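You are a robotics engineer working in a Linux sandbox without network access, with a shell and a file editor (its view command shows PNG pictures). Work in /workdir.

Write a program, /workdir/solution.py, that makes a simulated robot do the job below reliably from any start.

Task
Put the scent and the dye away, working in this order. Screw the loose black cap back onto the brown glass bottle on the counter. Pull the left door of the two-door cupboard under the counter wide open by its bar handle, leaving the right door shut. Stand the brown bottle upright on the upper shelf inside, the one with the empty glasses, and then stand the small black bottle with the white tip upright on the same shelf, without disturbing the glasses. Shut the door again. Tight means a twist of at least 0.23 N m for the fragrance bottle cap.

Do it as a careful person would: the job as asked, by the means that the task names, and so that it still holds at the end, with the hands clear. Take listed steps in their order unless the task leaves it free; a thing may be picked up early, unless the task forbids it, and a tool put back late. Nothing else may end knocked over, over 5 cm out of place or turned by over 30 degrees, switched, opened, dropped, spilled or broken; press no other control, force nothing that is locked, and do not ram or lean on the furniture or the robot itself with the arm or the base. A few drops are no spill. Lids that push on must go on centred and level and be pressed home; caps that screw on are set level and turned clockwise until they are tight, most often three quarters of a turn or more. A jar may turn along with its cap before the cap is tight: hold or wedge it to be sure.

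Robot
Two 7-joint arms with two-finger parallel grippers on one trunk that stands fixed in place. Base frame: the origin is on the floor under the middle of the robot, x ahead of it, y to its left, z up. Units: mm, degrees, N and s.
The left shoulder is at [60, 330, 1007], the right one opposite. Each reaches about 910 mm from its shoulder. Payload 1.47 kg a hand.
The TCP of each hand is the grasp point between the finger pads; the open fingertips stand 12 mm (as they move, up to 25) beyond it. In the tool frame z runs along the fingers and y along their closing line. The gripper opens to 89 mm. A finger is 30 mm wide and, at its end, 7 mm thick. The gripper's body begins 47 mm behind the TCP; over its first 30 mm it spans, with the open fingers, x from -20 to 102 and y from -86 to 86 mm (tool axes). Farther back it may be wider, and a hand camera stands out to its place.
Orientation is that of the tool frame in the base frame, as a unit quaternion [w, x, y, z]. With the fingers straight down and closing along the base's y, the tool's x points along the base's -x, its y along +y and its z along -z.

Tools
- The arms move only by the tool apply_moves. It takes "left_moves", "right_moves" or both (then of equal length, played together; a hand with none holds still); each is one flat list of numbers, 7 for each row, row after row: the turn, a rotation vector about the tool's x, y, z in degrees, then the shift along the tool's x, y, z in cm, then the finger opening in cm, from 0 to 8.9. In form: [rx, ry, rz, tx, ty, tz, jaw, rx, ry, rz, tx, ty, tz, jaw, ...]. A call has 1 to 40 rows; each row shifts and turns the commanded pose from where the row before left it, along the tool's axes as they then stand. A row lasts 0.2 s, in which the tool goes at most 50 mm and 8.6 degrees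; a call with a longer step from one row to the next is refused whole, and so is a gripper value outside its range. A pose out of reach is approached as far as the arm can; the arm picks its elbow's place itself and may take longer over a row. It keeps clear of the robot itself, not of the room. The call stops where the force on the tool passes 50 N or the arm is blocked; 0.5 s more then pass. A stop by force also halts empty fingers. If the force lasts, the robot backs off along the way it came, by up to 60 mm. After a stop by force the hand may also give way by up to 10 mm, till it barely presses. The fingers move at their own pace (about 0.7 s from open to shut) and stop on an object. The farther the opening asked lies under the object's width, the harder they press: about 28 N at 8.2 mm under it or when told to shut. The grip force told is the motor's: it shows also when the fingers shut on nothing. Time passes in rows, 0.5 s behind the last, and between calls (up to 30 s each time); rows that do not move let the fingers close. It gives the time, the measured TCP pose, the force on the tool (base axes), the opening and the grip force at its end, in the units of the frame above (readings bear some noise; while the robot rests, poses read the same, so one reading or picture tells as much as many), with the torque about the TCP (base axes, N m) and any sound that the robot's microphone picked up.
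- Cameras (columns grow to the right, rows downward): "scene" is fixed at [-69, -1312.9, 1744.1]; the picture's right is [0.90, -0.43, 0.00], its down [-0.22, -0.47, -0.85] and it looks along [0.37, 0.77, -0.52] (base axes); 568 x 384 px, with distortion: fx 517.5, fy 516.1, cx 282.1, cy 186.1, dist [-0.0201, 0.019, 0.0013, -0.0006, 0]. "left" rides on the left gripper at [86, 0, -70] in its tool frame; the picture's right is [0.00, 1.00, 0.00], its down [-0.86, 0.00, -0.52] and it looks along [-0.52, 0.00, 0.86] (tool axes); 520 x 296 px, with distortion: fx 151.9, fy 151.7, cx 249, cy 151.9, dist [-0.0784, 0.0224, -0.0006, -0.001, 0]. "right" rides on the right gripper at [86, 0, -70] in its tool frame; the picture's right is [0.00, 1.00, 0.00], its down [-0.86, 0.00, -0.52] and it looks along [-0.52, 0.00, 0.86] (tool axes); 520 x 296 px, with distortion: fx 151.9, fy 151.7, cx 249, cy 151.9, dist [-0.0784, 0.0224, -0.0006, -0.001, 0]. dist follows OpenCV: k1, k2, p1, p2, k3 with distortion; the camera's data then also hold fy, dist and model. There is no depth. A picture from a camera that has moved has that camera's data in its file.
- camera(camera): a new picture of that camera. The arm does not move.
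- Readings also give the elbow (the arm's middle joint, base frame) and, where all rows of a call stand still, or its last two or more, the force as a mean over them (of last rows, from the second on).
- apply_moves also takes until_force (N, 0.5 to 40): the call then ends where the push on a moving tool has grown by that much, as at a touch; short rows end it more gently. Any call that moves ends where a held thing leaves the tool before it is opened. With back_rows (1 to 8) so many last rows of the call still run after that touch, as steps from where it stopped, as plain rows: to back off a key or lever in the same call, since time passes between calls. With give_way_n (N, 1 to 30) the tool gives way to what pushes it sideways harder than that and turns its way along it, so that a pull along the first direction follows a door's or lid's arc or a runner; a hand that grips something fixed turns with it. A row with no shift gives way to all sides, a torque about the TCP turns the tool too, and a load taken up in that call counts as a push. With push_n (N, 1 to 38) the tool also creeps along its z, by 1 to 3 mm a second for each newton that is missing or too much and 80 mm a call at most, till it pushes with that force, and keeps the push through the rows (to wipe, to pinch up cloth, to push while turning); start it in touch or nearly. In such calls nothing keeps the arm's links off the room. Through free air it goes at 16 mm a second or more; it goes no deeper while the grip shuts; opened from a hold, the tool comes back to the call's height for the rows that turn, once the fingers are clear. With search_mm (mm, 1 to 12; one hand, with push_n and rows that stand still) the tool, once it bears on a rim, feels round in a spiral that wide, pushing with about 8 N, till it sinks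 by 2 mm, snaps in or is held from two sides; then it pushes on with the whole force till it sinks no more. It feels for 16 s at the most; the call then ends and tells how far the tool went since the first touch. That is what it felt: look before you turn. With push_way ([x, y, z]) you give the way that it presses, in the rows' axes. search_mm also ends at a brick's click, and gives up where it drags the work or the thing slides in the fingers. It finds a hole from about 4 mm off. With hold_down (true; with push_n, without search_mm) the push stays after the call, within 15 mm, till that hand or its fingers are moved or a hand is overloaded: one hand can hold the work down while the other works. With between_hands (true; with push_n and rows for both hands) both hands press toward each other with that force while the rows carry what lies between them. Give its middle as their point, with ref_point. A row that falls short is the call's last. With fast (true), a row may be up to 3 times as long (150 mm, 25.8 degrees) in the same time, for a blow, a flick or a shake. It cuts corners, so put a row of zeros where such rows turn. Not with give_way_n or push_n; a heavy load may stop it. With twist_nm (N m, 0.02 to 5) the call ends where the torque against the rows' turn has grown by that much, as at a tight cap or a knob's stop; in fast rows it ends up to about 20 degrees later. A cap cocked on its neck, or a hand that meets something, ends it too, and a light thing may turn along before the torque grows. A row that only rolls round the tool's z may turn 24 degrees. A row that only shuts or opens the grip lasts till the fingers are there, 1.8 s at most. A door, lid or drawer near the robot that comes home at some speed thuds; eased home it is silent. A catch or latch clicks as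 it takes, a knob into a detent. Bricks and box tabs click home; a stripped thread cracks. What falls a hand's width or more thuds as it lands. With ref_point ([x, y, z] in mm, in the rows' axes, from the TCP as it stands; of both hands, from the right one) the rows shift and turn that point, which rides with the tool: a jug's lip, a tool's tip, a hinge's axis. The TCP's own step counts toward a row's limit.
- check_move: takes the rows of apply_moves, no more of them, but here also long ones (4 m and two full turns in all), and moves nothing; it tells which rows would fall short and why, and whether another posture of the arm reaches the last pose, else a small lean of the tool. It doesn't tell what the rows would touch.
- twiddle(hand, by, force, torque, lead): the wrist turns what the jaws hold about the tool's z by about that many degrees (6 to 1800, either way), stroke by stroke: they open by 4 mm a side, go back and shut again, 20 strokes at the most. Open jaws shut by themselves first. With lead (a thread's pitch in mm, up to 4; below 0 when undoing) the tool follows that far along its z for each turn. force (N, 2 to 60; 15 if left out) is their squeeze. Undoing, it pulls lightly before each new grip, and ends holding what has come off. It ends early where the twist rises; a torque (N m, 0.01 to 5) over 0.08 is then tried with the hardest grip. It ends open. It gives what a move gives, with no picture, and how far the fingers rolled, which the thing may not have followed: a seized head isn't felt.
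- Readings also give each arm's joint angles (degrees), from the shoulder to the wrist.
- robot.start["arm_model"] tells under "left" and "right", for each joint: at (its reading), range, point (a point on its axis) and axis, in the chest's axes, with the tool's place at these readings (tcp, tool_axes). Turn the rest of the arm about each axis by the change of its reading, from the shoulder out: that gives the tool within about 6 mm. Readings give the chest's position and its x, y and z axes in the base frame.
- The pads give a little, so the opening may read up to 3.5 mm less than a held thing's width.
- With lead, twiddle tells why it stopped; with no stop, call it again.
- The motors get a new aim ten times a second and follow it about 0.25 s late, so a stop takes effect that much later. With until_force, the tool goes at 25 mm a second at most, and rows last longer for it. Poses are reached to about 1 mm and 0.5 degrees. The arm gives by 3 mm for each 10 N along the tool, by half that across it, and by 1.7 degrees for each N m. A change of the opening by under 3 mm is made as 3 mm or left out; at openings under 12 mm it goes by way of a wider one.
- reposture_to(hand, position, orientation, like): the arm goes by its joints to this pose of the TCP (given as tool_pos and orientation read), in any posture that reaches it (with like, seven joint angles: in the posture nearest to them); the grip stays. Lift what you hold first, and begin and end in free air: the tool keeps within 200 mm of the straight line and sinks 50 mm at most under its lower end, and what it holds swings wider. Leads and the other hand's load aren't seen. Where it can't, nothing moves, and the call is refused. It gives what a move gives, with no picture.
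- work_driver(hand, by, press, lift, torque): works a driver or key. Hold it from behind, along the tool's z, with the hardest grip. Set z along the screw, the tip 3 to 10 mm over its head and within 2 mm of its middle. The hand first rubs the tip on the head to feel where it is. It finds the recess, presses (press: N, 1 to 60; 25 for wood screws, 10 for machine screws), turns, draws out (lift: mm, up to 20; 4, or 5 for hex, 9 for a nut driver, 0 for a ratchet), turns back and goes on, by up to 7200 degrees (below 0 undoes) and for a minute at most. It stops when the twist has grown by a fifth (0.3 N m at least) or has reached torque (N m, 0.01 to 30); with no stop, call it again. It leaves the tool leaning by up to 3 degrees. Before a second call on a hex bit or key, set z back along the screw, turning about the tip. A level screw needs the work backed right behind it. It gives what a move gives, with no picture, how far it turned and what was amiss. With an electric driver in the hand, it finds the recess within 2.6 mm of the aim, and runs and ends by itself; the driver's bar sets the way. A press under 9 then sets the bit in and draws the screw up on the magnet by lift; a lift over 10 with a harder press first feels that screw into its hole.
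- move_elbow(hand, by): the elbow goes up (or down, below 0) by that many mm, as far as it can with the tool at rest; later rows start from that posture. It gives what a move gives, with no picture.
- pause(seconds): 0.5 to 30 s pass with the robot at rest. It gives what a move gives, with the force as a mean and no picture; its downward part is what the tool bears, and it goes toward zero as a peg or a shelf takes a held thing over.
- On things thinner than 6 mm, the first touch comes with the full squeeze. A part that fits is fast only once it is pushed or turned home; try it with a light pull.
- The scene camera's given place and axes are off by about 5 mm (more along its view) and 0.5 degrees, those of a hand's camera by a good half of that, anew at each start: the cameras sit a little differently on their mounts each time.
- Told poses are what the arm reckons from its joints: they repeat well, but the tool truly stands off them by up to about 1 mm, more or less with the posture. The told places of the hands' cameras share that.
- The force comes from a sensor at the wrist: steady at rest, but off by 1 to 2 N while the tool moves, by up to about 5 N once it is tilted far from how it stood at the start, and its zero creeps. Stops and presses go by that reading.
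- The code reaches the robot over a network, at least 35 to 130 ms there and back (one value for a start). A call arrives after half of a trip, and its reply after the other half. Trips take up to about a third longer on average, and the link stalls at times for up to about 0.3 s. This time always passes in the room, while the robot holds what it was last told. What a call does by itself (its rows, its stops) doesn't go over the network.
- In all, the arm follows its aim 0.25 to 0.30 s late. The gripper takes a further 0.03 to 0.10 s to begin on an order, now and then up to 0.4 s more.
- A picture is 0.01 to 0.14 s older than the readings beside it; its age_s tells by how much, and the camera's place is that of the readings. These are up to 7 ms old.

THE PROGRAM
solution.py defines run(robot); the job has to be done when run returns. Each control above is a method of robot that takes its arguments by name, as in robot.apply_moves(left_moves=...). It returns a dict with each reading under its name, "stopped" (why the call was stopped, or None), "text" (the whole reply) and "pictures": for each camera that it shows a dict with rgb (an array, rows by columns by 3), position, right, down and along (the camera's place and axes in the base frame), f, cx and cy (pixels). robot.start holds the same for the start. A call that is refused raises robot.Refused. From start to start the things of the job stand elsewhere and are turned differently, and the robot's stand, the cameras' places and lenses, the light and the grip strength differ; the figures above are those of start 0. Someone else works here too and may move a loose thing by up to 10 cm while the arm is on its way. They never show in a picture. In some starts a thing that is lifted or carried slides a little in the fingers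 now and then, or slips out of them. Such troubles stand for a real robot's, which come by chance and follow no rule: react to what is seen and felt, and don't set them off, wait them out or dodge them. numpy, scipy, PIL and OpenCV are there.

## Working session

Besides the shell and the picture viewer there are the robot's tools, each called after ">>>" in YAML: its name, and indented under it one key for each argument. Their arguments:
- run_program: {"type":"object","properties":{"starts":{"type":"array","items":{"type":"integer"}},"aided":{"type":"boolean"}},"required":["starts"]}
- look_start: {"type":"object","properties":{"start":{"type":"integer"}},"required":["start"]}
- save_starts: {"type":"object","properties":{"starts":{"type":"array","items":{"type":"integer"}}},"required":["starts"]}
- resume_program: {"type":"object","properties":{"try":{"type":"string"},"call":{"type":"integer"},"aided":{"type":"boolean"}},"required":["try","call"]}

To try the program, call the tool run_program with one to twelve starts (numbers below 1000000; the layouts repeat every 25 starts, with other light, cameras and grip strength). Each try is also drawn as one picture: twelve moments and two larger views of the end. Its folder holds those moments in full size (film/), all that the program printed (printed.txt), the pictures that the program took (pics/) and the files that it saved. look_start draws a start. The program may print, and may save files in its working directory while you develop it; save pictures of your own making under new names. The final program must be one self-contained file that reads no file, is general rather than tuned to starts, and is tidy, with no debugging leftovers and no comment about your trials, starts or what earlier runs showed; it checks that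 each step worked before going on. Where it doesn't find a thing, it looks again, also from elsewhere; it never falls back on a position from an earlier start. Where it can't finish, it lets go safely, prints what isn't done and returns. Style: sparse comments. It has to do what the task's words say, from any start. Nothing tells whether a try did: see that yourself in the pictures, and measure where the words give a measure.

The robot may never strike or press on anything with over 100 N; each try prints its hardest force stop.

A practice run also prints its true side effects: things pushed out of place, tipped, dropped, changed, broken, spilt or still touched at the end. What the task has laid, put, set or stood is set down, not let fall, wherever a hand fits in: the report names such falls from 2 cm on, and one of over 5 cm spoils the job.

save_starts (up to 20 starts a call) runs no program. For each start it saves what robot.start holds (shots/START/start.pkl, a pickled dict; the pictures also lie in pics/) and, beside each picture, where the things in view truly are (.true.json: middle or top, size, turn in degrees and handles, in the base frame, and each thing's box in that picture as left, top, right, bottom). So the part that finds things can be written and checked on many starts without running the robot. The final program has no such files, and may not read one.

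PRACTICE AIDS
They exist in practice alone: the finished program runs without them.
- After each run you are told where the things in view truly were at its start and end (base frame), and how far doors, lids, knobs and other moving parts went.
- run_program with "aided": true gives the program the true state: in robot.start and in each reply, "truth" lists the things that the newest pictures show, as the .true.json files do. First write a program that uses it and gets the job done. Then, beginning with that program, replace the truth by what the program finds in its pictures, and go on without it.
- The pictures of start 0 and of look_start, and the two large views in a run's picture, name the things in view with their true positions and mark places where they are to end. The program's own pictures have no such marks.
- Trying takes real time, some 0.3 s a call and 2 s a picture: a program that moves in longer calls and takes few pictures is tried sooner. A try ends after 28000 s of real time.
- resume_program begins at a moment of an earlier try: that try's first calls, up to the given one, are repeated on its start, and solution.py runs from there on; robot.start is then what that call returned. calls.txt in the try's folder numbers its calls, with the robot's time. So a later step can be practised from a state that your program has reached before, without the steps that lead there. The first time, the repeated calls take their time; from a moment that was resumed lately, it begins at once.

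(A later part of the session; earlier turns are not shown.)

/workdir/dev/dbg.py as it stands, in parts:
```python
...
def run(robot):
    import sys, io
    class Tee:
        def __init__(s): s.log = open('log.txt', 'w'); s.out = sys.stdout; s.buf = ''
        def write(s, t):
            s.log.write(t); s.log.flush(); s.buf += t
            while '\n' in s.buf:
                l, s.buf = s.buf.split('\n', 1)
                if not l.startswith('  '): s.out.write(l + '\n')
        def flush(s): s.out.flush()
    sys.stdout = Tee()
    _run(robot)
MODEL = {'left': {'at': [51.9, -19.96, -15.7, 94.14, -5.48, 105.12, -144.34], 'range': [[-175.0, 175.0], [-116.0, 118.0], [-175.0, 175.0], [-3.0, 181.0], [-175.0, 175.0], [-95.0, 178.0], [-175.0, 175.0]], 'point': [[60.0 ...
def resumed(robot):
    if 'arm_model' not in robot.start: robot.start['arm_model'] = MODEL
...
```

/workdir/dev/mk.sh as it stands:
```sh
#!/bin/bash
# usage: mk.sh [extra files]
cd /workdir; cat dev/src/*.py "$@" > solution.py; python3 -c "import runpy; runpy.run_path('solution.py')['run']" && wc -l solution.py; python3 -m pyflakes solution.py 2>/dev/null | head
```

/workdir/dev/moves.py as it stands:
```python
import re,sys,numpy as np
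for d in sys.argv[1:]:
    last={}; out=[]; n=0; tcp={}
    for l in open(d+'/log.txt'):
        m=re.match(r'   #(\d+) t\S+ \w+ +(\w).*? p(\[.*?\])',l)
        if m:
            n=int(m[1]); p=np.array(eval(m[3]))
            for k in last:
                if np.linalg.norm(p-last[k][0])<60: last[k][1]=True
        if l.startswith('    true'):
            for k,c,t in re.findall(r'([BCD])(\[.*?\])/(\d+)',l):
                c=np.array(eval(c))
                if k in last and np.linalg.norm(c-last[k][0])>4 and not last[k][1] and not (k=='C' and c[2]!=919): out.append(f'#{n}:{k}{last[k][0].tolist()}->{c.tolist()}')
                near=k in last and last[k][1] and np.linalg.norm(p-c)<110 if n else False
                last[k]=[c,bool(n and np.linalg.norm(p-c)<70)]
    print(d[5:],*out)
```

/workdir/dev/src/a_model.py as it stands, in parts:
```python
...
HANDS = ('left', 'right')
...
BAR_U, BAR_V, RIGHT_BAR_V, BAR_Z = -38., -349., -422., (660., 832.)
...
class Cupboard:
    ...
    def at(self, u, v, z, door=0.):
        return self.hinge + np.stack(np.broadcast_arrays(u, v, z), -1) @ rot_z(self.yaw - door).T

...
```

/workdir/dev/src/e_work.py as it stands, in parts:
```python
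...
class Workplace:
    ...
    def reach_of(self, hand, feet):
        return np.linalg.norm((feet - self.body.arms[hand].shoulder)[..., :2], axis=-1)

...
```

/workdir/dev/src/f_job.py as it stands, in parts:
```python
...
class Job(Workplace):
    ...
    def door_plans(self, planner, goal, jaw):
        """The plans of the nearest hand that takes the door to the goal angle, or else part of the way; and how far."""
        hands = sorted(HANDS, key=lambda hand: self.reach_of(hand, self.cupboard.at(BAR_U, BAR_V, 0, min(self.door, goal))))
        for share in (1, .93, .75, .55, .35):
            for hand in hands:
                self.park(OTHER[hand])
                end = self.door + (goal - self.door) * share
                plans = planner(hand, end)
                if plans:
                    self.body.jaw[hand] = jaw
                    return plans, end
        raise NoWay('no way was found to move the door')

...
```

```bash
cd /workdir; python3 - <<'EOF'
p='dev/src/f_job.py'; s=open(p).read()
s=s.replace('''        """The plans of the nearest hand that takes the door to the goal angle, or else part of the way; and how far."""
        hands = sorted(HANDS, key=lambda hand: self.reach_of(hand, self.cupboard.at(BAR_U, BAR_V, 0, min(self.door, goal))))
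''','''        """The plans of a hand that takes the door to the goal angle, or else part of the way; and how far."""
        bar = self.cupboard.at(BAR_U, BAR_V, 0)
        hands = sorted(HANDS, key=lambda hand: self.reach_of(hand, bar) + 150 * (hand == 'left'))  # the door swings to the left
''')
open(p,'w').write(s)
p='dev/dbg.py'; s=open(p).read()
s=s.replace('''    sys.stdout = Tee()
''','''    sys.stdout = Tee()
    short = {'lemon fragrance bottle': 'B', 'fragrance bottle cap': 'C', 'dye bottle': 'D'}
    if 'truth' in robot.start: print('    true 0', *[f"{short[t['name']]}{[int(x) for x in t['centre']]}/{t.get('tilt')}" for t in robot.start['truth'] if t['name'] in short])
''')
open(p,'w').write(s)
EOF
dev/mk.sh dev/dbg.py
```

```text
1889 solution.py
```

>>> run_program:
  starts: [30,55,42,46,33,44,25,27,29,34,36,48]
  aided: true

```text
start 30: the program ran to its end; ended at 554 s after 330 calls; force stops 0; side effects: oil lemon/cap tipped; picture: runs/037_start30/film.png
truly, at the start (base frame, mm): lemon fragrance bottle middle [794.0, 555.0, 960.0], turned 130.0 degrees; left wax counter cupboard door middle [598.0, 437.0, 510.0], turned to 0.0 degrees (shut 0.0, open 94.0); dye bottle middle [710.0, 611.0, 954.0], turned -45.0 degrees
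truly, at the end (base frame, mm): lemon fragrance bottle middle [657.0, 424.0, 960.0], turned 158.0 degrees; left wax counter cupboard door middle [598.0, 437.0, 510.0], turned to 0.0 degrees (shut 0.0, open 94.0); dye bottle middle [710.0, 611.0, 954.0], turned -45.0 degrees; fragrance bottle cap middle [567.0, 566.0, 919.0], turned 2.0 degrees; dropper cap middle [710.0, 611.0, 989.0], turned -45.0 degrees; candle wick middle [850.0, 687.0, 973.0], turned 75.0 degrees; candle wick middle [848.0, 710.0, 973.0], turned 35.0 degrees; candle wick middle [872.0, 688.0, 973.0], turned -45.0 degrees; wick tin middle [860.0, 700.0, 940.0], turned -45.0 degrees; candle wick middle [871.0, 711.0, 973.0], turned -5.0 degrees; soy wax slab middle [457.0, 961.0, 964.0], turned -48.0 degrees; soy wax slab middle [457.0, 961.0, 928.0], turned -37.0 degrees
truly, parts that move: left wax counter cupboard door turns from 0 (shut) to 94 (open) degrees: 0 at the start, 0 to 0 on the way, 0 at the end; top wax counter drawer slides from 0 (shut) to 475 (open) mm: 0 at the start, 0 to 0 on the way, 0 at the end; second wax counter drawer slides from 0 (shut) to 475 (open) mm: 0 at the start, 0 to 0 on the way, 0 at the end
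Trouble: the left hand was stopped (stopped in row 18 (left hand): the held thing left the tool; the commanded pose is now the measured one).
Trouble: the cap did not sink onto the neck.
Trouble: the left hand was stopped (stopped in row 6 (left hand): the held thing left the tool; the commanded pose is now the measured one).
Trouble: the left hand was stopped (stopped in row 3 (left hand): the held thing left the tool; the commanded pose is now the measured one).
Trouble: the cap did not sink onto the neck.
Trouble: the cap did not sink onto the neck.
Not done: setting the cap on, tightening the cap, opening the door, shelving the brown bottle, shelving the dye, shutting the door.

start 55: the program ran to its end; ended at 495 s after 246 calls; force stops 0; side effects: oil lemon is still touched; picture: runs/037_start55/film.png
truly, at the start (base frame, mm): lemon fragrance bottle middle [794.0, 555.0, 960.0], turned 130.0 degrees; left wax counter cupboard door middle [598.0, 437.0, 510.0], turned to 0.0 degrees (shut 0.0, open 94.0); dye bottle middle [710.0, 611.0, 954.0], turned -45.0 degrees
truly, at the end (base frame, mm): lemon fragrance bottle middle [669.0, 456.0, 964.0], turned -18.0 degrees; left wax counter cupboard door middle [330.0, 420.0, 510.0], turned to 87.9 degrees (shut 0.0, open 94.0); dye bottle middle [710.0, 611.0, 954.0], turned -45.0 degrees; fragrance bottle cap middle [678.0, 460.0, 1008.0], turned 166.0 degrees; dropper cap middle [710.0, 611.0, 989.0], turned -45.0 degrees; candle wick middle [850.0, 687.0, 973.0], turned 75.0 degrees; candle wick middle [872.0, 688.0, 973.0], turned -45.0 degrees; candle wick middle [848.0, 710.0, 973.0], turned 35.0 degrees; wick tin middle [860.0, 700.0, 940.0], turned -45.0 degrees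; candle wick middle [871.0, 711.0, 973.0], turned -5.0 degrees; decoration mould middle [1125.0, 526.0, 921.0], turned -33.0 degrees
truly, parts that move: left wax counter cupboard door turns from 0 (shut) to 94 (open) degrees: 0 at the start, 0 to 87.9 on the way, 87.9 at the end; top wax counter drawer slides from 0 (shut) to 475 (open) mm: 0 at the start, 0 to 0 on the way, 0 at the end; right wax counter cupboard door turns from 0 (shut) to 94 (open) degrees: 0 at the start, 0 to 0 on the way, 0 at the end
Trouble: the bar is not in the fingers.
Trouble: reposture_to was refused (it found no way there; nothing moved).
Trouble: the bottle found no ground.
Trouble: the bottle found no ground.
Trouble: the bottle was not found.
Trouble: the bottle found no ground.
Trouble: the bottle was not found.
Trouble: the bottle found no ground.
Trouble: the bottle was not found.
Trouble: the bottle found no ground.
Trouble: the bottle was not found.
Trouble: the bottle found no ground.
Trouble: the bottle was not found.
Trouble: the bottle found no ground.
Not done: shelving the brown bottle, shelving the dye, shutting the door.

start 42: the program ran to its end; ended at 340 s after 155 calls; force stops 0; side effects: none; picture: runs/037_start42/film.png
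truly, at the start (base frame, mm): lemon fragrance bottle middle [468.0, -823.0, 960.0], turned 115.0 degrees; left wax counter cupboard door middle [508.0, -527.0, 510.0], turned to 0.0 degrees (shut 0.0, open 94.0); dye bottle middle [678.0, -636.0, 954.0], turned -135.0 degrees; fragrance bottle cap middle [417.0, -728.0, 919.0], turned -135.0 degrees
truly, at the end (base frame, mm): lemon fragrance bottle middle [609.0, -523.0, 569.0], turned 159.0 degrees; left wax counter cupboard door middle [508.0, -527.0, 510.0], turned to -0.0 degrees (shut 0.0, open 94.0); dye bottle middle [497.0, -636.0, 564.0], turned -152.0 degrees; fragrance bottle cap middle [609.0, -523.0, 615.0], turned -92.0 degrees; dropper cap middle [497.0, -636.0, 599.0], turned -152.0 degrees
truly, parts that move: left wax counter cupboard door turns from 0 (shut) to 94 (open) degrees: 0 at the start, 0 to 94 on the way, -0 at the end; right wax counter cupboard door turns from 0 (shut) to 94 (open) degrees: 0 at the start, 0 to 0 on the way, 0 at the end; second wax counter drawer slides from 0 (shut) to 475 (open) mm: 0 at the start, 0 to 0 on the way, 0 at the end; third wax counter drawer slides from 0 (shut) to 475 (open) mm: 0 at the start, 0 to 0 on the way, 0 at the end; top wax counter drawer slides from 0 (shut) to 475 (open) mm: 0 at the start, 0 to 0 on the way, 0 at the end
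Done.

start 46: the program ran to its end; ended at 378 s after 188 calls; force stops 0; side effects: none; picture: runs/037_start46/film.png
truly, at the start (base frame, mm): lemon fragrance bottle middle [647.0, 126.0, 960.0], turned -133.0 degrees; left wax counter cupboard door middle [582.0, 136.0, 510.0], turned to 0.0 degrees (shut 0.0, open 94.0); dye bottle middle [709.0, 180.0, 954.0], turned -90.0 degrees; fragrance bottle cap middle [660.0, -70.0, 919.0], turned -90.0 degrees
truly, at the end (base frame, mm): lemon fragrance bottle middle [643.0, 59.0, 569.0], turned -119.0 degrees; left wax counter cupboard door middle [582.0, 136.0, 510.0], turned to -0.0 degrees (shut 0.0, open 94.0); dye bottle middle [643.0, 173.0, 564.0], turned -70.0 degrees; dropper cap middle [643.0, 173.0, 599.0], turned -70.0 degrees; fragrance bottle cap middle [643.0, 59.0, 615.0], turned -67.0 degrees
truly, parts that move: left wax counter cupboard door turns from 0 (shut) to 94 (open) degrees: 0 at the start, 0 to 88.4 on the way, -0 at the end; right wax counter cupboard door turns from 0 (shut) to 94 (open) degrees: 0 at the start, 0 to 0 on the way, 0 at the end; top wax counter drawer slides from 0 (shut) to 475 (open) mm: 0 at the start, 0 to 0 on the way, 0 at the end; second wax counter drawer slides from 0 (shut) to 475 (open) mm: 0 at the start, 0 to 0 on the way, 0 at the end; third wax counter drawer slides from 0 (shut) to 475 (open) mm: 0 at the start, 0 to 0 on the way, 0 at the end
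Done.

start 33: the program ran to its end; ended at 319 s after 146 calls; force stops 0; side effects: none; picture: runs/037_start33/film.png
truly, at the start (base frame, mm): lemon fragrance bottle middle [835.0, 66.0, 960.0], turned 96.0 degrees; left wax counter cupboard door middle [632.0, -63.0, 510.0], turned to 0.0 degrees (shut 0.0, open 94.0); dye bottle middle [747.0, -20.0, 954.0], turned -90.0 degrees
truly, at the end (base frame, mm): lemon fragrance bottle middle [700.0, 14.0, 569.0], turned 82.0 degrees; left wax counter cupboard door middle [632.0, -63.0, 510.0], turned to -0.0 degrees (shut 0.0, open 94.0); dye bottle middle [700.0, -106.0, 564.0], turned -83.0 degrees; dropper cap middle [700.0, -106.0, 599.0], turned -83.0 degrees; fragrance bottle cap middle [700.0, 14.0, 615.0], turned -76.0 degrees
truly, parts that move: left wax counter cupboard door turns from 0 (shut) to 94 (open) degrees: 0 at the start, 0 to 88.1 on the way, -0 at the end; top wax counter drawer slides from 0 (shut) to 475 (open) mm: 0 at the start, 0 to 0 on the way, 0 at the end; second wax counter drawer slides from 0 (shut) to 475 (open) mm: 0 at the start, 0 to 0 on the way, 0 at the end; right wax counter cupboard door turns from 0 (shut) to 94 (open) degrees: 0 at the start, 0 to 0 on the way, 0 at the end; third wax counter drawer slides from 0 (shut) to 475 (open) mm: 0 at the start, 0 to 0 on the way, 0 at the end
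Done.

start 44: the program ran to its end; ended at 330 s after 153 calls; force stops 0; side effects: none; picture: runs/037_start44/film.png
truly, at the start (base frame, mm): lemon fragrance bottle middle [718.0, -239.0, 960.0], turned -177.0 degrees; left wax counter cupboard door middle [682.0, 36.0, 510.0], turned to 0.0 degrees (shut 0.0, open 94.0); dye bottle middle [760.0, 39.0, 954.0], turned -90.0 degrees
truly, at the end (base frame, mm): lemon fragrance bottle middle [746.0, -45.0, 569.0], turned 174.0 degrees; left wax counter cupboard door middle [682.0, 36.0, 510.0], turned to -0.0 degrees (shut 0.0, open 94.0); dye bottle middle [748.0, 32.0, 564.0], turned -71.0 degrees; dropper cap middle [748.0, 32.0, 599.0], turned -71.0 degrees; right wax counter cupboard door middle [682.0, -349.0, 510.0], turned to 0.0 degrees (shut 0.0, open 94.0)
truly, parts that move: left wax counter cupboard door turns from 0 (shut) to 94 (open) degrees: 0 at the start, 0 to 88.9 on the way, -0 at the end; right wax counter cupboard door turns from 0 (shut) to 94 (open) degrees: 0 at the start, 0 to 0 on the way, 0 at the end
Done.

start 25: the program ran to its end; ended at 319 s after 149 calls; force stops 0; side effects: none; picture: runs/037_start25/film.png
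truly, at the start (base frame, mm): lemon fragrance bottle middle [742.0, -156.0, 960.0], turned 164.0 degrees; left wax counter cupboard door middle [582.0, -64.0, 510.0], turned to 0.0 degrees (shut 0.0, open 94.0); dye bottle middle [605.0, -20.0, 954.0], turned -90.0 degrees; dropper cap middle [605.0, -20.0, 989.0], turned -90.0 degrees
truly, at the end (base frame, mm): left wax counter cupboard door middle [582.0, -64.0, 510.0], turned to -0.0 degrees (shut 0.0, open 94.0); dye bottle middle [644.0, -104.0, 564.0], turned -82.0 degrees; dropper cap middle [644.0, -104.0, 599.0], turned -82.0 degrees; fragrance bottle cap middle [645.0, 17.0, 615.0], turned 138.0 degrees
truly, parts that move: left wax counter cupboard door turns from 0 (shut) to 94 (open) degrees: 0 at the start, 0 to 88.2 on the way, -0 at the end; right wax counter cupboard door turns from 0 (shut) to 94 (open) degrees: 0 at the start, 0 to 0 on the way, 0 at the end; second wax counter drawer slides from 0 (shut) to 475 (open) mm: 0 at the start, 0 to 0 on the way, 0 at the end; third wax counter drawer slides from 0 (shut) to 475 (open) mm: 0 at the start, 0 to 0 on the way, 0 at the end; top wax counter drawer slides from 0 (shut) to 475 (open) mm: 0 at the start, 0 to 0 on the way, 0 at the end
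Done.

start 27: the program ran to its end; ended at 302 s after 148 calls; force stops 0; side effects: none; picture: runs/037_start27/film.png
truly, at the start (base frame, mm): lemon fragrance bottle middle [565.0, 49.0, 960.0], turned 38.0 degrees; left wax counter cupboard door middle [582.0, 36.0, 510.0], turned to 0.0 degrees (shut 0.0, open 94.0); dye bottle middle [717.0, 80.0, 954.0], turned -90.0 degrees; dropper cap middle [717.0, 80.0, 989.0], turned -90.0 degrees
truly, at the end (base frame, mm): left wax counter cupboard door middle [582.0, 36.0, 510.0], turned to -0.0 degrees (shut 0.0, open 94.0)
truly, parts that move: left wax counter cupboard door turns from 0 (shut) to 94 (open) degrees: 0 at the start, 0 to 87.7 on the way, -0 at the end; right wax counter cupboard door turns from 0 (shut) to 94 (open) degrees: 0 at the start, 0 to 0 on the way, 0 at the end; top wax counter drawer slides from 0 (shut) to 475 (open) mm: 0 at the start, 0 to 0 on the way, 0 at the end
Trouble: the right hand was stopped (stopped in row 1 (right hand): the held thing left the tool; the commanded pose is now the measured one).
Trouble: the bottle slid in the fingers.
Done.

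start 29: the program ran to its end; ended at 291 s after 130 calls; force stops 0; side effects: none; picture: runs/037_start29/film.png
truly, at the start (base frame, mm): lemon fragrance bottle middle [621.0, -80.0, 960.0], turned 100.0 degrees; left wax counter cupboard door middle [582.0, 37.0, 510.0], turned to 0.0 degrees (shut 0.0, open 94.0); dye bottle middle [716.0, 80.0, 954.0], turned -90.0 degrees
truly, at the end (base frame, mm): lemon fragrance bottle middle [645.0, -84.0, 569.0], turned 87.0 degrees; left wax counter cupboard door middle [582.0, 37.0, 510.0], turned to -0.0 degrees (shut 0.0, open 94.0); dye bottle middle [643.0, 33.0, 564.0], turned -82.0 degrees; dropper cap middle [643.0, 33.0, 599.0], turned -82.0 degrees
truly, parts that move: left wax counter cupboard door turns from 0 (shut) to 94 (open) degrees: 0 at the start, 0 to 87.8 on the way, -0 at the end; right wax counter cupboard door turns from 0 (shut) to 94 (open) degrees: 0 at the start, 0 to 0 on the way, 0 at the end; top wax counter drawer slides from 0 (shut) to 475 (open) mm: 0 at the start, 0 to 0 on the way, 0 at the end
Done.

start 34: the program ran to its end; ended at 292 s after 133 calls; force stops 0; side effects: none; picture: runs/037_start34/film.png
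truly, at the start (base frame, mm): lemon fragrance bottle middle [722.0, -126.0, 960.0], turned 33.0 degrees; left wax counter cupboard door middle [582.0, 36.0, 510.0], turned to 0.0 degrees (shut 0.0, open 94.0); dye bottle middle [611.0, 80.0, 954.0], turned -90.0 degrees; dropper cap middle [611.0, 80.0, 989.0], turned -90.0 degrees; fragrance bottle cap middle [660.0, -170.0, 919.0], turned -90.0 degrees
truly, at the end (base frame, mm): left wax counter cupboard door middle [582.0, 36.0, 510.0], turned to -0.0 degrees (shut 0.0, open 94.0); dye bottle middle [643.0, -85.0, 564.0], turned -103.0 degrees; dropper cap middle [643.0, -85.0, 599.0], turned -103.0 degrees; fragrance bottle cap middle [644.0, 114.0, 615.0], turned -67.0 degrees
truly, parts that move: left wax counter cupboard door turns from 0 (shut) to 94 (open) degrees: 0 at the start, 0 to 87.7 on the way, -0 at the end; right wax counter cupboard door turns from 0 (shut) to 94 (open) degrees: 0 at the start, 0 to 0 on the way, 0 at the end; second wax counter drawer slides from 0 (shut) to 475 (open) mm: 0 at the start, 0 to 0 on the way, 0 at the end; third wax counter drawer slides from 0 (shut) to 475 (open) mm: 0 at the start, 0 to 0 on the way, 0 at the end; top wax counter drawer slides from 0 (shut) to 475 (open) mm: 0 at the start, 0 to 0 on the way, 0 at the end
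Done.

start 36: the program ran to its end; ended at 301 s after 134 calls; force stops 0; side effects: none; picture: runs/037_start36/film.png
truly, at the start (base frame, mm): lemon fragrance bottle middle [791.0, -137.0, 960.0], turned 166.0 degrees; left wax counter cupboard door middle [582.0, -64.0, 510.0], turned to 0.0 degrees (shut 0.0, open 94.0); dye bottle middle [660.0, 166.0, 954.0], turned -90.0 degrees; fragrance bottle cap middle [660.0, -270.0, 919.0], turned -90.0 degrees; dropper cap middle [660.0, 166.0, 989.0], turned -90.0 degrees
truly, at the end (base frame, mm): lemon fragrance bottle middle [708.0, 15.0, 569.0], turned 149.0 degrees; left wax counter cupboard door middle [582.0, -64.0, 510.0], turned to -0.0 degrees (shut 0.0, open 94.0); dye bottle middle [648.0, -65.0, 564.0], turned -108.0 degrees; dropper cap middle [648.0, -65.0, 599.0], turned -108.0 degrees; fragrance bottle cap middle [708.0, 15.0, 615.0], turned -149.0 degrees; decoration mould middle [893.0, -188.0, 921.0], turned -78.0 degrees
truly, parts that move: left wax counter cupboard door turns from 0 (shut) to 94 (open) degrees: 0 at the start, 0 to 88 on the way, -0 at the end; right wax counter cupboard door turns from 0 (shut) to 94 (open) degrees: 0 at the start, 0 to 0 on the way, 0 at the end; second wax counter drawer slides from 0 (shut) to 475 (open) mm: 0 at the start, 0 to 0 on the way, 0 at the end; third wax counter drawer slides from 0 (shut) to 475 (open) mm: 0 at the start, 0 to 0 on the way, 0 at the end; top wax counter drawer slides from 0 (shut) to 475 (open) mm: 0 at the start, 0 to 0 on the way, 0 at the end
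Done.

start 48: the program ran to its end; ended at 442 s after 209 calls; force stops 0; side effects: none; picture: runs/037_start48/film.png
truly, at the start (base frame, mm): lemon fragrance bottle middle [855.0, -69.0, 960.0], turned 174.0 degrees; left wax counter cupboard door middle [532.0, 86.0, 510.0], turned to 0.0 degrees (shut 0.0, open 94.0); dye bottle middle [610.0, 86.0, 954.0], turned -90.0 degrees; dropper cap middle [610.0, 86.0, 989.0], turned -90.0 degrees; fragrance bottle cap middle [610.0, -120.0, 919.0], turned -90.0 degrees
truly, at the end (base frame, mm): left wax counter cupboard door middle [532.0, 86.0, 510.0], turned to -0.0 degrees (shut 0.0, open 94.0); dye bottle middle [600.0, 5.0, 564.0], turned -77.0 degrees; dropper cap middle [600.0, 5.0, 599.0], turned -77.0 degrees; fragrance bottle cap middle [601.0, 167.0, 615.0], turned -53.0 degrees
truly, parts that move: left wax counter cupboard door turns from 0 (shut) to 94 (open) degrees: 0 at the start, 0 to 70.9 on the way, -0 at the end; right wax counter cupboard door turns from 0 (shut) to 94 (open) degrees: 0 at the start, 0 to 0 on the way, 0 at the end; second wax counter drawer slides from 0 (shut) to 475 (open) mm: 0 at the start, 0 to 0 on the way, 0 at the end; third wax counter drawer slides from 0 (shut) to 475 (open) mm: 0 at the start, 0 to 0 on the way, 0 at the end; top wax counter drawer slides from 0 (shut) to 475 (open) mm: 0 at the start, 0 to 0 on the way, 0 at the end
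Trouble: the cap did not sink onto the neck.
Done.
```

```bash
cd /workdir; python3 dev/summ.py runs/037_start*; python3 dev/moves.py runs/037_start*; grep -v "repost\|apply_ l5 \|apply_ l7 " runs/037_start30/log.txt | sed 's/ F\[.*\] w/ w/' | cut -c1-150 | sed -n 20,150p
```

```text
037_start25 seat 1027.8 1027.8 thr 1025.6 tw 1 0.35 1047.9 F [(102, 11)] slips [] low 0.37 [] short [] {'click'}
037_start27 seat 1028.0 1027.8 thr 1025.6 tw 1 0.37 1024.3 F [] slips ['28.3 -0.8', '28.6 -0.6', '28.7 -1.'] low 0.43 [] short [] {'click'}
037_start29 seat 1028.1 1028.1 thr 1025.5 tw 1 0.38 1024.9 F [] slips ['24.3 6.1', '25.7 5.8', '24.4 6.4'] low 0.36 [('B', '4')] short [] {'click'}
037_start30 seat 1037.2 1037.2 1037.1 1037.2 1037.1 1037.2 1037.1 1037.1 1037.2 1037.1 1037.3 1037.2 1037.0 1037.1 1037.3 1037.1 1037.9 1038.0 1037.8 1037.8 1037.9 1037.7 1037.8 1037.7 1037.7 1037.7 1037.8 1037.7 1037.7 1037.5 1037.7 1037.7 1038.2 1038.3 1038.4 1038.2 1038.1 1038.2 1038.4 1038.1 1038.0 1038.1 1037.9 1038.2 1038.2 1038.2 1038.0 1038.3 thr tw F [] slips [] low 0.52 [('C', '179'), ('C', '180')] short [] set()
037_start33 seat 1038.0 1027.8 1027.8 thr 1026.0 tw 1 0.35 1025.1 F [] slips [] low 0.45 [] short [] {'click'}
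037_start34 seat 1037.9 1027.9 1028.0 thr 1025.5 tw 1 0.35 1024.6 F [] slips [] low 0.42 [] short [] {'click'}
037_start36 seat 1028.5 1028.2 thr 1025.8 tw 1 0.4 1025.1 F [] slips [] low 0.42 [] short [] {'click'}
037_start42 seat 1036.8 1037.1 1026.9 1026.9 thr 1024.6 tw 1 0.36 1048.6 F [] slips [] low 0.4 [] short [] {'click'}
037_start44 seat 1027.7 1027.8 thr 1025.1 tw 1 0.37 1024.2 F [] slips ['-0.7 2.9', '-0.9 2.9'] low 0.44 [] short [] {'click'}
037_start46 seat 1027.9 1027.7 thr 1025.0 tw 1 0.33 1024.9 F [] slips [] low 0.42 [] short [36, 89, 92, 93, 94, 95, 96, 97, 98, 99, 100, 101, 102, 103, 104, 105, 106, 107, 108, 109, 110, 111, 112, 113, 114, 115, 116, 117, 118, 119, 120, 121, 122, 123, 124, 125, 126] {'click'}
037_start48 seat 1037.2 1037.4 1037.5 1037.7 1037.5 1037.6 1037.3 1037.4 1037.6 1037.5 1037.4 1037.2 1037.4 1037.5 1037.2 1037.3 1037.0 1036.8 1026.9 1027.0 thr 1024.4 tw 1 0.4 1024.5 F [] slips ['3.6 0.9', '3. 0.8', '4.4 -0.5', '4.8 -0.6', '5.1 -1.4'] low 0.36 [] short [] {'click'}
037_start55 seat 1026.1 1026.0 thr 1024.6 tw 1 0.34 1049.0 F [] slips ['25.5 -7.1', '24.6 -7.', '24.2 -7.', '3.5 2.2', '3.1 2.2', '4. 9.'] low 0.12 [('B', '12'), ('B', '13'), ('B', '5'), ('B', '7'), ('C', '12'), ('C', '13'), ('C', '7')] short [117, 133, 134, 135, 136, 181] {'click'}
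037_start25
037_start27
037_start29
037_start30
037_start33
037_start34
037_start36
037_start42
037_start44
037_start46
037_start48
037_start55
    true l B[794, 557, 984]/0 D[710, 611, 954]/0 C[799, 347, 919]/0
   fit open bottle [ 0.9 -0.6 -0.  -0.2] 0.63
   #15 t34.7 apply_ l4  p[670.4, 441.2, 974.9] w44.8/20 
  > left to set the bottle down n307 cost 4.4 lead True tag [671. 442. 910.] q [ 43.  43. -49.  87. -34.  66. 106.] dev 0.6
    true l B[670, 443, 984]/0 D[710, 611, 954]/0 C[799, 347, 919]/0
   fit open bottle [ 1.6  0.7  0.6 -1.5] 0.58
   #17 t37.4 apply_ l11 {'until_force': 4.0} p[670.9, 441.7, 951.2] w44.8/19 stopped in row 8 (left hand): the force on the tool changed by as much
    true l B[671, 444, 960]/0 D[710, 611, 954]/0 C[799, 347, 919]/0
   fit open bottle [ 0.7  0.3  0.1 -1.3] 0.6
   #19 t39.0 apply_ l1  p[669.6, 441.6, 951.4] w76.0/0 
   #20 t40.2 apply_ l3  p[667.2, 379.6, 983.7] w76.0/0 
    true l B[670, 444, 960]/0 D[710, 611, 954]/0 C[799, 347, 919]/0
   fit open bottle [-1.7  1.3 -5. ] 0.52
   #22 t42.0 apply_ l4  p[668.6, 371.0, 1074.9] w76.0/0 
   #23 t46.0 apply_ l14  p[754.4, 324.1, 1074.9] w48.1/0 
  > left to the cap n254 cost 1.4 lead True tag [32. 62.] q [ 23.  28. -25.  73.  -4.  57.  36.] dev 0.5
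    true l B[670, 444, 960]/0 D[710, 611, 954]/0 C[799, 347, 919]/0
   look 24 cap {'dye': [706.0, 616.2], 'cap': [796.7, 347.3], 'bottle': [671.0, 442.1]}
   #26 t49.8 apply_ l1  p[787.5, 341.8, 942.2] w27.5/22 
   #27 t51.0 apply_ l3  p[787.1, 341.6, 967.2] w27.5/23 
   #28 t56.3 apply_ l18  p[555.4, 543.0, 964.9] w0.0/18 stopped in row 18 (left hand): the held thing left the tool; the comma
Trouble: the left hand was stopped (stopped in row 18 (left hand): the held thing left the tool; the commanded pose is now the measured one).
   #29 t57.3 apply_ l1  p[555.4, 542.9, 965.0] w24.8/0 
    true s B[670, 444, 960]/0 D[710, 611, 954]/0 C[560, 560, 919]/180
    true l B[670, 444, 960]/0 D[710, 611, 954]/0 C[560, 560, 919]/180
    true r B[670, 444, 960]/0 D[710, 611, 954]/0 C[560, 560, 919]/180
   survey (array([447.6, 571.7,   0. ]), 45.2) {'dye': [706.8, 610.7], 'bottle': [668.8, 444.0], 'cap': [558.2, 558.9]}
  > left to the bottle n228 cost 1.5 lead True tag -90 q [  4.  38. -30.  47.  18.  98.  57.] dev 0.8
    true l B[670, 444, 960]/0 D[710, 611, 954]/0 C[560, 560, 919]/180
   look 35 bottle {'dye': [706.8, 610.7], 'bottle': [666.7, 437.6], 'cap': [558.2, 558.9]}
   #36 t66.8 apply_ l6  p[666.5, 437.2, 977.2] w76.0/0 
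   #37 t68.5 apply_ l1  p[666.5, 437.0, 977.1] w46.4/23 
   #38 t69.7 apply_ l1  p[666.6, 437.1, 975.8] w76.0/0 
   #40 t73.0 apply_ l1  p[667.0, 437.4, 976.0] w45.5/23 
   #41 t74.2 apply_ l1  p[667.0, 437.4, 976.0] w76.3/0 
   #42 t75.6 apply_ l4  p[666.1, 437.0, 1084.9] w76.3/0 
   #43 t79.7 apply_ l14  p[559.1, 558.8, 1075.5] w48.4/0 
  > left to the cap n215 cost 1.1 lead True tag -90 q [  7.  18. -40.  81.  11.  85.  58.] dev 1.5
    true l B[667, 437, 960]/0 D[710, 611, 954]/0 C[560, 560, 919]/180
   look 44 cap {'dye': [706.8, 610.7], 'bottle': [666.6, 437.5], 'cap': [558.4, 558.4]}
   #46 t83.2 apply_ l1  p[558.0, 559.2, 938.6] w27.5/23 
   #47 t84.2 apply_ l1  p[558.0, 559.2, 938.6] w48.1/0 
   #49 t87.3 apply_ l1  p[557.9, 559.2, 939.0] w27.5/23 
   #50 t88.4 apply_ l3  p[557.8, 558.8, 962.9] w27.5/22 
   #51 t89.8 apply_ l4  p[558.3, 559.2, 1069.0] w27.5/22 
   #52 t93.3 apply_ l4  p[666.1, 438.7, 1068.4] w27.5/23 
  > left to the neck n124 cost 0.7 lead True tag 0.0 q [ 15.  39. -48.  55.  28.  96. 157.] dev 0.6
    true l B[667, 437, 960]/0 D[710, 611, 954]/0 C[666, 439, 1049]/179
   look 53 bottle {'dye': [706.8, 610.7], 'bottle': [670.2, 434.3]}
   #54 t94.6 apply_ l2  p[667.3, 436.5, 1053.0] w27.5/23 
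   #55 t95.6 pause l {'seconds': 0.5} p[667.2, 436.4, 1053.0] w27.5/23 
   #56 t98.2 apply_ l14 {'until_force': 3.0} p[667.5, 436.2, 1037.2] w27.2/23 stopped in row 10 (left hand): the force on the tool changed by as muc
   #59 t103.1 apply_ l8 {'until_force': 3.0} p[665.4, 437.1, 1037.2] w27.2/23 stopped in row 4 (left hand): the force on the tool changed by as much
   #62 t107.8 apply_ l8 {'until_force': 3.0} p[665.4, 437.4, 1037.1] w27.2/23 stopped in row 3 (left hand): the force on the tool changed by as much
   #65 t112.8 apply_ l8 {'until_force': 3.0} p[664.9, 436.6, 1037.2] w27.2/23 stopped in row 4 (left hand): the force on the tool changed by as much
   #68 t117.8 apply_ l8 {'until_force': 3.0} p[664.5, 436.6, 1037.1] w27.2/23 stopped in row 4 (left hand): the force on the tool changed by as much
   #71 t122.5 apply_ l8 {'until_force': 3.0} p[663.8, 436.9, 1037.2] w27.2/23 stopped in row 3 (left hand): the force on the tool changed by as much
   #74 t127.5 apply_ l8 {'until_force': 3.0} p[664.7, 437.0, 1037.1] w27.2/23 stopped in row 4 (left hand): the force on the tool changed by as much
   #77 t132.5 apply_ l8 {'until_force': 3.0} p[663.9, 436.2, 1037.1] w27.2/23 stopped in row 4 (left hand): the force on the tool changed by as much
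   #80 t137.4 apply_ l8 {'until_force': 3.0} p[664.7, 435.6, 1037.2] w27.2/22 stopped in row 4 (left hand): the force on the tool changed by as much
   #83 t142.3 apply_ l8 {'until_force': 3.0} p[664.2, 435.7, 1037.1] w27.2/23 stopped in row 4 (left hand): the force on the tool changed by as much
   #86 t147.3 apply_ l8 {'until_force': 3.0} p[664.6, 434.5, 1037.3] w27.2/23 stopped in row 4 (left hand): the force on the tool changed by as much
   #89 t152.3 apply_ l8 {'until_force': 3.0} p[663.6, 434.6, 1037.2] w27.2/23 stopped in row 4 (left hand): the force on the tool changed by as much
   #92 t157.3 apply_ l8 {'until_force': 3.0} p[665.1, 434.7, 1037.0] w27.2/24 stopped in row 4 (left hand): the force on the tool changed by as much
   #95 t162.2 apply_ l8 {'until_force': 3.0} p[663.7, 434.3, 1037.1] w27.2/23 stopped in row 4 (left hand): the force on the tool changed by as much
   #98 t167.1 apply_ l8 {'until_force': 3.0} p[663.9, 434.1, 1037.3] w27.2/23 stopped in row 4 (left hand): the force on the tool changed by as much
   #101 t172.1 apply_ l8 {'until_force': 3.0} p[664.2, 433.9, 1037.1] w27.2/23 stopped in row 4 (left hand): the force on the tool changed by as much
   #104 t177.2 apply_ l1  p[667.1, 437.0, 1068.6] w27.2/24 
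Trouble: the cap did not sink onto the neck.
   #105 t180.4 apply_ l8  p[542.3, 652.7, 961.7] w27.2/23 
  > left to set the cap down n317 cost 6.4 lead True tag [543. 653. 910.] q [  2.  29. -46.  88.  21.  72. 103.] dev 1.1
   #106 t182.7 apply_ l11 {'until_force': 4.0} p[542.9, 653.4, 937.5] w27.2/23 stopped in row 9 (left hand): the force on the tool changed by as much
   #107 t184.7 apply_ l1  p[541.9, 653.3, 937.4] w47.5/0 
   #108 t185.8 apply_ l3  p[542.1, 653.8, 1007.3] w47.5/0 
   #109 t187.0 apply_ l3  p[543.5, 652.8, 1074.3] w47.5/0 
    true s B[667, 438, 960]/0 D[710, 611, 954]/0 C[542, 653, 919]/180
    true l B[667, 438, 960]/0 D[710, 611, 954]/0 C[542, 653, 919]/180
    true r B[667, 438, 960]/0 D[710, 611, 954]/0 C[542, 653, 919]/180
   survey (array([447.6, 571.7,   0. ]), 45.2) {'dye': [709.9, 607.5], 'bottle': [669.7, 463.7], 'cap': [543.4, 651.3]}
   #113 t192.7 apply_ l6  p[668.3, 463.4, 1087.6] w75.6/0 
  > left to the bottle n229 cost 1.4 lead True tag 90 q [  4.  42. -38.  43.  25. 101. 128.] dev 1.6
    true l B[667, 438, 960]/0 D[710, 611, 954]/0 C[542, 653, 919]/180
   look 114 bottle {'dye': [709.9, 607.5], 'bottle': [672.3, 429.3], 'cap': [543.4, 651.3]}
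   #115 t200.6 apply_ l28  p[672.7, 429.8, 1086.8] w75.6/0 
  > left to the bottle n223 cost 1.4 lead True tag -90 q [ -3.  36. -13.  47.   8.  97. -27.] dev 2.3
    true l B[667, 438, 960]/0 D[710, 611, 954]/0 C[542, 653, 919]/180
   look 116 bottle {'dye': [709.9, 607.5], 'bottle': [664.2, 439.5], 'cap': [543.4, 651.3]}
   #117 t202.7 apply_ l6  p[664.0, 438.7, 976.1] w75.6/0 
   #118 t204.3 apply_ l1  p[663.5, 438.9, 975.3] w45.5/23 
   #119 t205.5 apply_ l1  p[663.5, 438.9, 975.3] w76.0/0 
   #121 t209.0 apply_ l1  p[663.2, 438.8, 975.8] w46.4/23 
   #122 t210.2 apply_ l1  p[664.0, 439.0, 974.9] w76.0/0 
   #123 t211.7 apply_ l4  p[664.3, 438.2, 1085.0] w76.0/0 
   #124 t216.2 apply_ l14  p[544.4, 652.6, 1075.7] w48.1/0 
  > left to the cap n233 cost 1.0 lead True tag 90 q [ -3.  28. -45.  70.  19.  90. 105.] dev 1.5
    true l B[663, 440, 960]/0 D[710, 611, 954]/0 C[542, 653, 919]/180
   look 125 cap {'dye': [709.9, 607.5], 'bottle': [663.2, 439.0], 'cap': [543.2, 650.2]}
   #127 t219.9 apply_ l1  p[543.0, 649.8, 937.7] w27.2/23 
   #128 t221.1 apply_ l1  p[543.0, 649.8, 937.7] w47.5/0 
   #130 t223.6 apply_ l1  p[543.2, 649.8, 938.1] w27.2/23 
   #131 t224.8 apply_ l3  p[543.1, 650.3, 962.0] w27.2/23 
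   #132 t226.3 apply_ l4  p[542.6, 648.8, 1068.1] w27.2/23 
Trouble: the left hand was stopped (stopped in row 6 (left hand): the held thing left the tool; the commanded pose is now the measured one).
   #134 t232.4 apply_ l1  p[633.5, 492.8, 1068.3] w24.8/0 
    true s B[663, 440, 960]/0 D[710, 611, 954]/0 C[601, 546, 919]/180
    true l B[663, 440, 960]/0 D[710, 611, 954]/0 C[601, 546, 919]/180
    true r B[663, 440, 960]/0 D[710, 611, 954]/0 C[601, 546, 919]/180
   survey (array([447.6, 571.7,   0. ]), 45.2) {'dye': [713.4, 640.1], 'bottle': [660.4, 439.1], 'cap': [599.3, 547.2]}
   #142 t242.7 apply_ l4  p[655.0, 448.8, 1076.0] w75.6/0 
   #144 t245.1 apply_ l4  p[660.8, 438.7, 1086.1] w75.6/0 
   #146 t246.8 apply_ l1  p[660.4, 439.5, 1086.0] w75.6/0 
  > left to the bottle n230 cost 2.2 lead False tag 90 q [-15.  32.   8.  53.  -4.  95. 112.] dev 0.4
    true l B[663, 440, 960]/0 D[710, 611, 954]/0 C[601, 546, 919]/180
   look 147 bottle {'dye': [713.4, 640.1], 'bottle': [664.2, 432.0], 'cap': [599.3, 547.2]}
   #148 t249.2 apply_ l6  p[664.4, 431.9, 976.1] w75.6/0 
   #149 t251.0 apply_ l1  p[664.4, 431.8, 976.2] w44.8/23 
   #150 t252.2 apply_ l1  p[664.4, 431.8, 976.2] w75.6/0 
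   #152 t255.0 apply_ l1  p[664.3, 432.4, 976.6] w46.8/23 
   #153 t256.0 apply_ l1  p[664.3, 432.4, 976.6] w76.3/0 
   #154 t257.6 apply_ l4  p[664.5, 431.8, 1084.9] w76.3/0 
   #155 t261.2 apply_ l10  p[599.4, 547.0, 1075.1] w48.4/0 
  > left to the cap n213 cost 1.2 lead True tag 90 q [-30.  23.  12.  70.  -4.  88.  56.] dev 1.1
    true l B[664, 433, 960]/0 D[710, 611, 954]/0 C[601, 546, 919]/180
   look 156 cap {'dye': [707.1, 609.0], 'bottle': [664.1, 432.3], 'cap': [599.6, 545.6]}
   #157 t263.8 apply_ l1  p[599.4, 545.6, 1075.3] w48.4/0 
  > left to the cap n213 cost 0.9 lead True tag -90 q [-29.  23.  11.  70.  -4.  88.  56.] dev 0.1
    true l B[664, 433, 960]/0 D[710, 611, 954]/0 C[601, 546, 919]/180
   look 158 cap {'dye': [707.1, 609.0], 'bottle': [664.1, 432.3], 'cap': [599.8, 545.4]}
   #160 t267.8 apply_ l1  p[600.1, 546.0, 937.9] w28.1/23 
   #161 t268.9 apply_ l1  p[600.0, 546.0, 937.8] w48.1/0 
   #163 t271.7 apply_ l1  p[599.9, 546.0, 938.4] w28.1/23 
```

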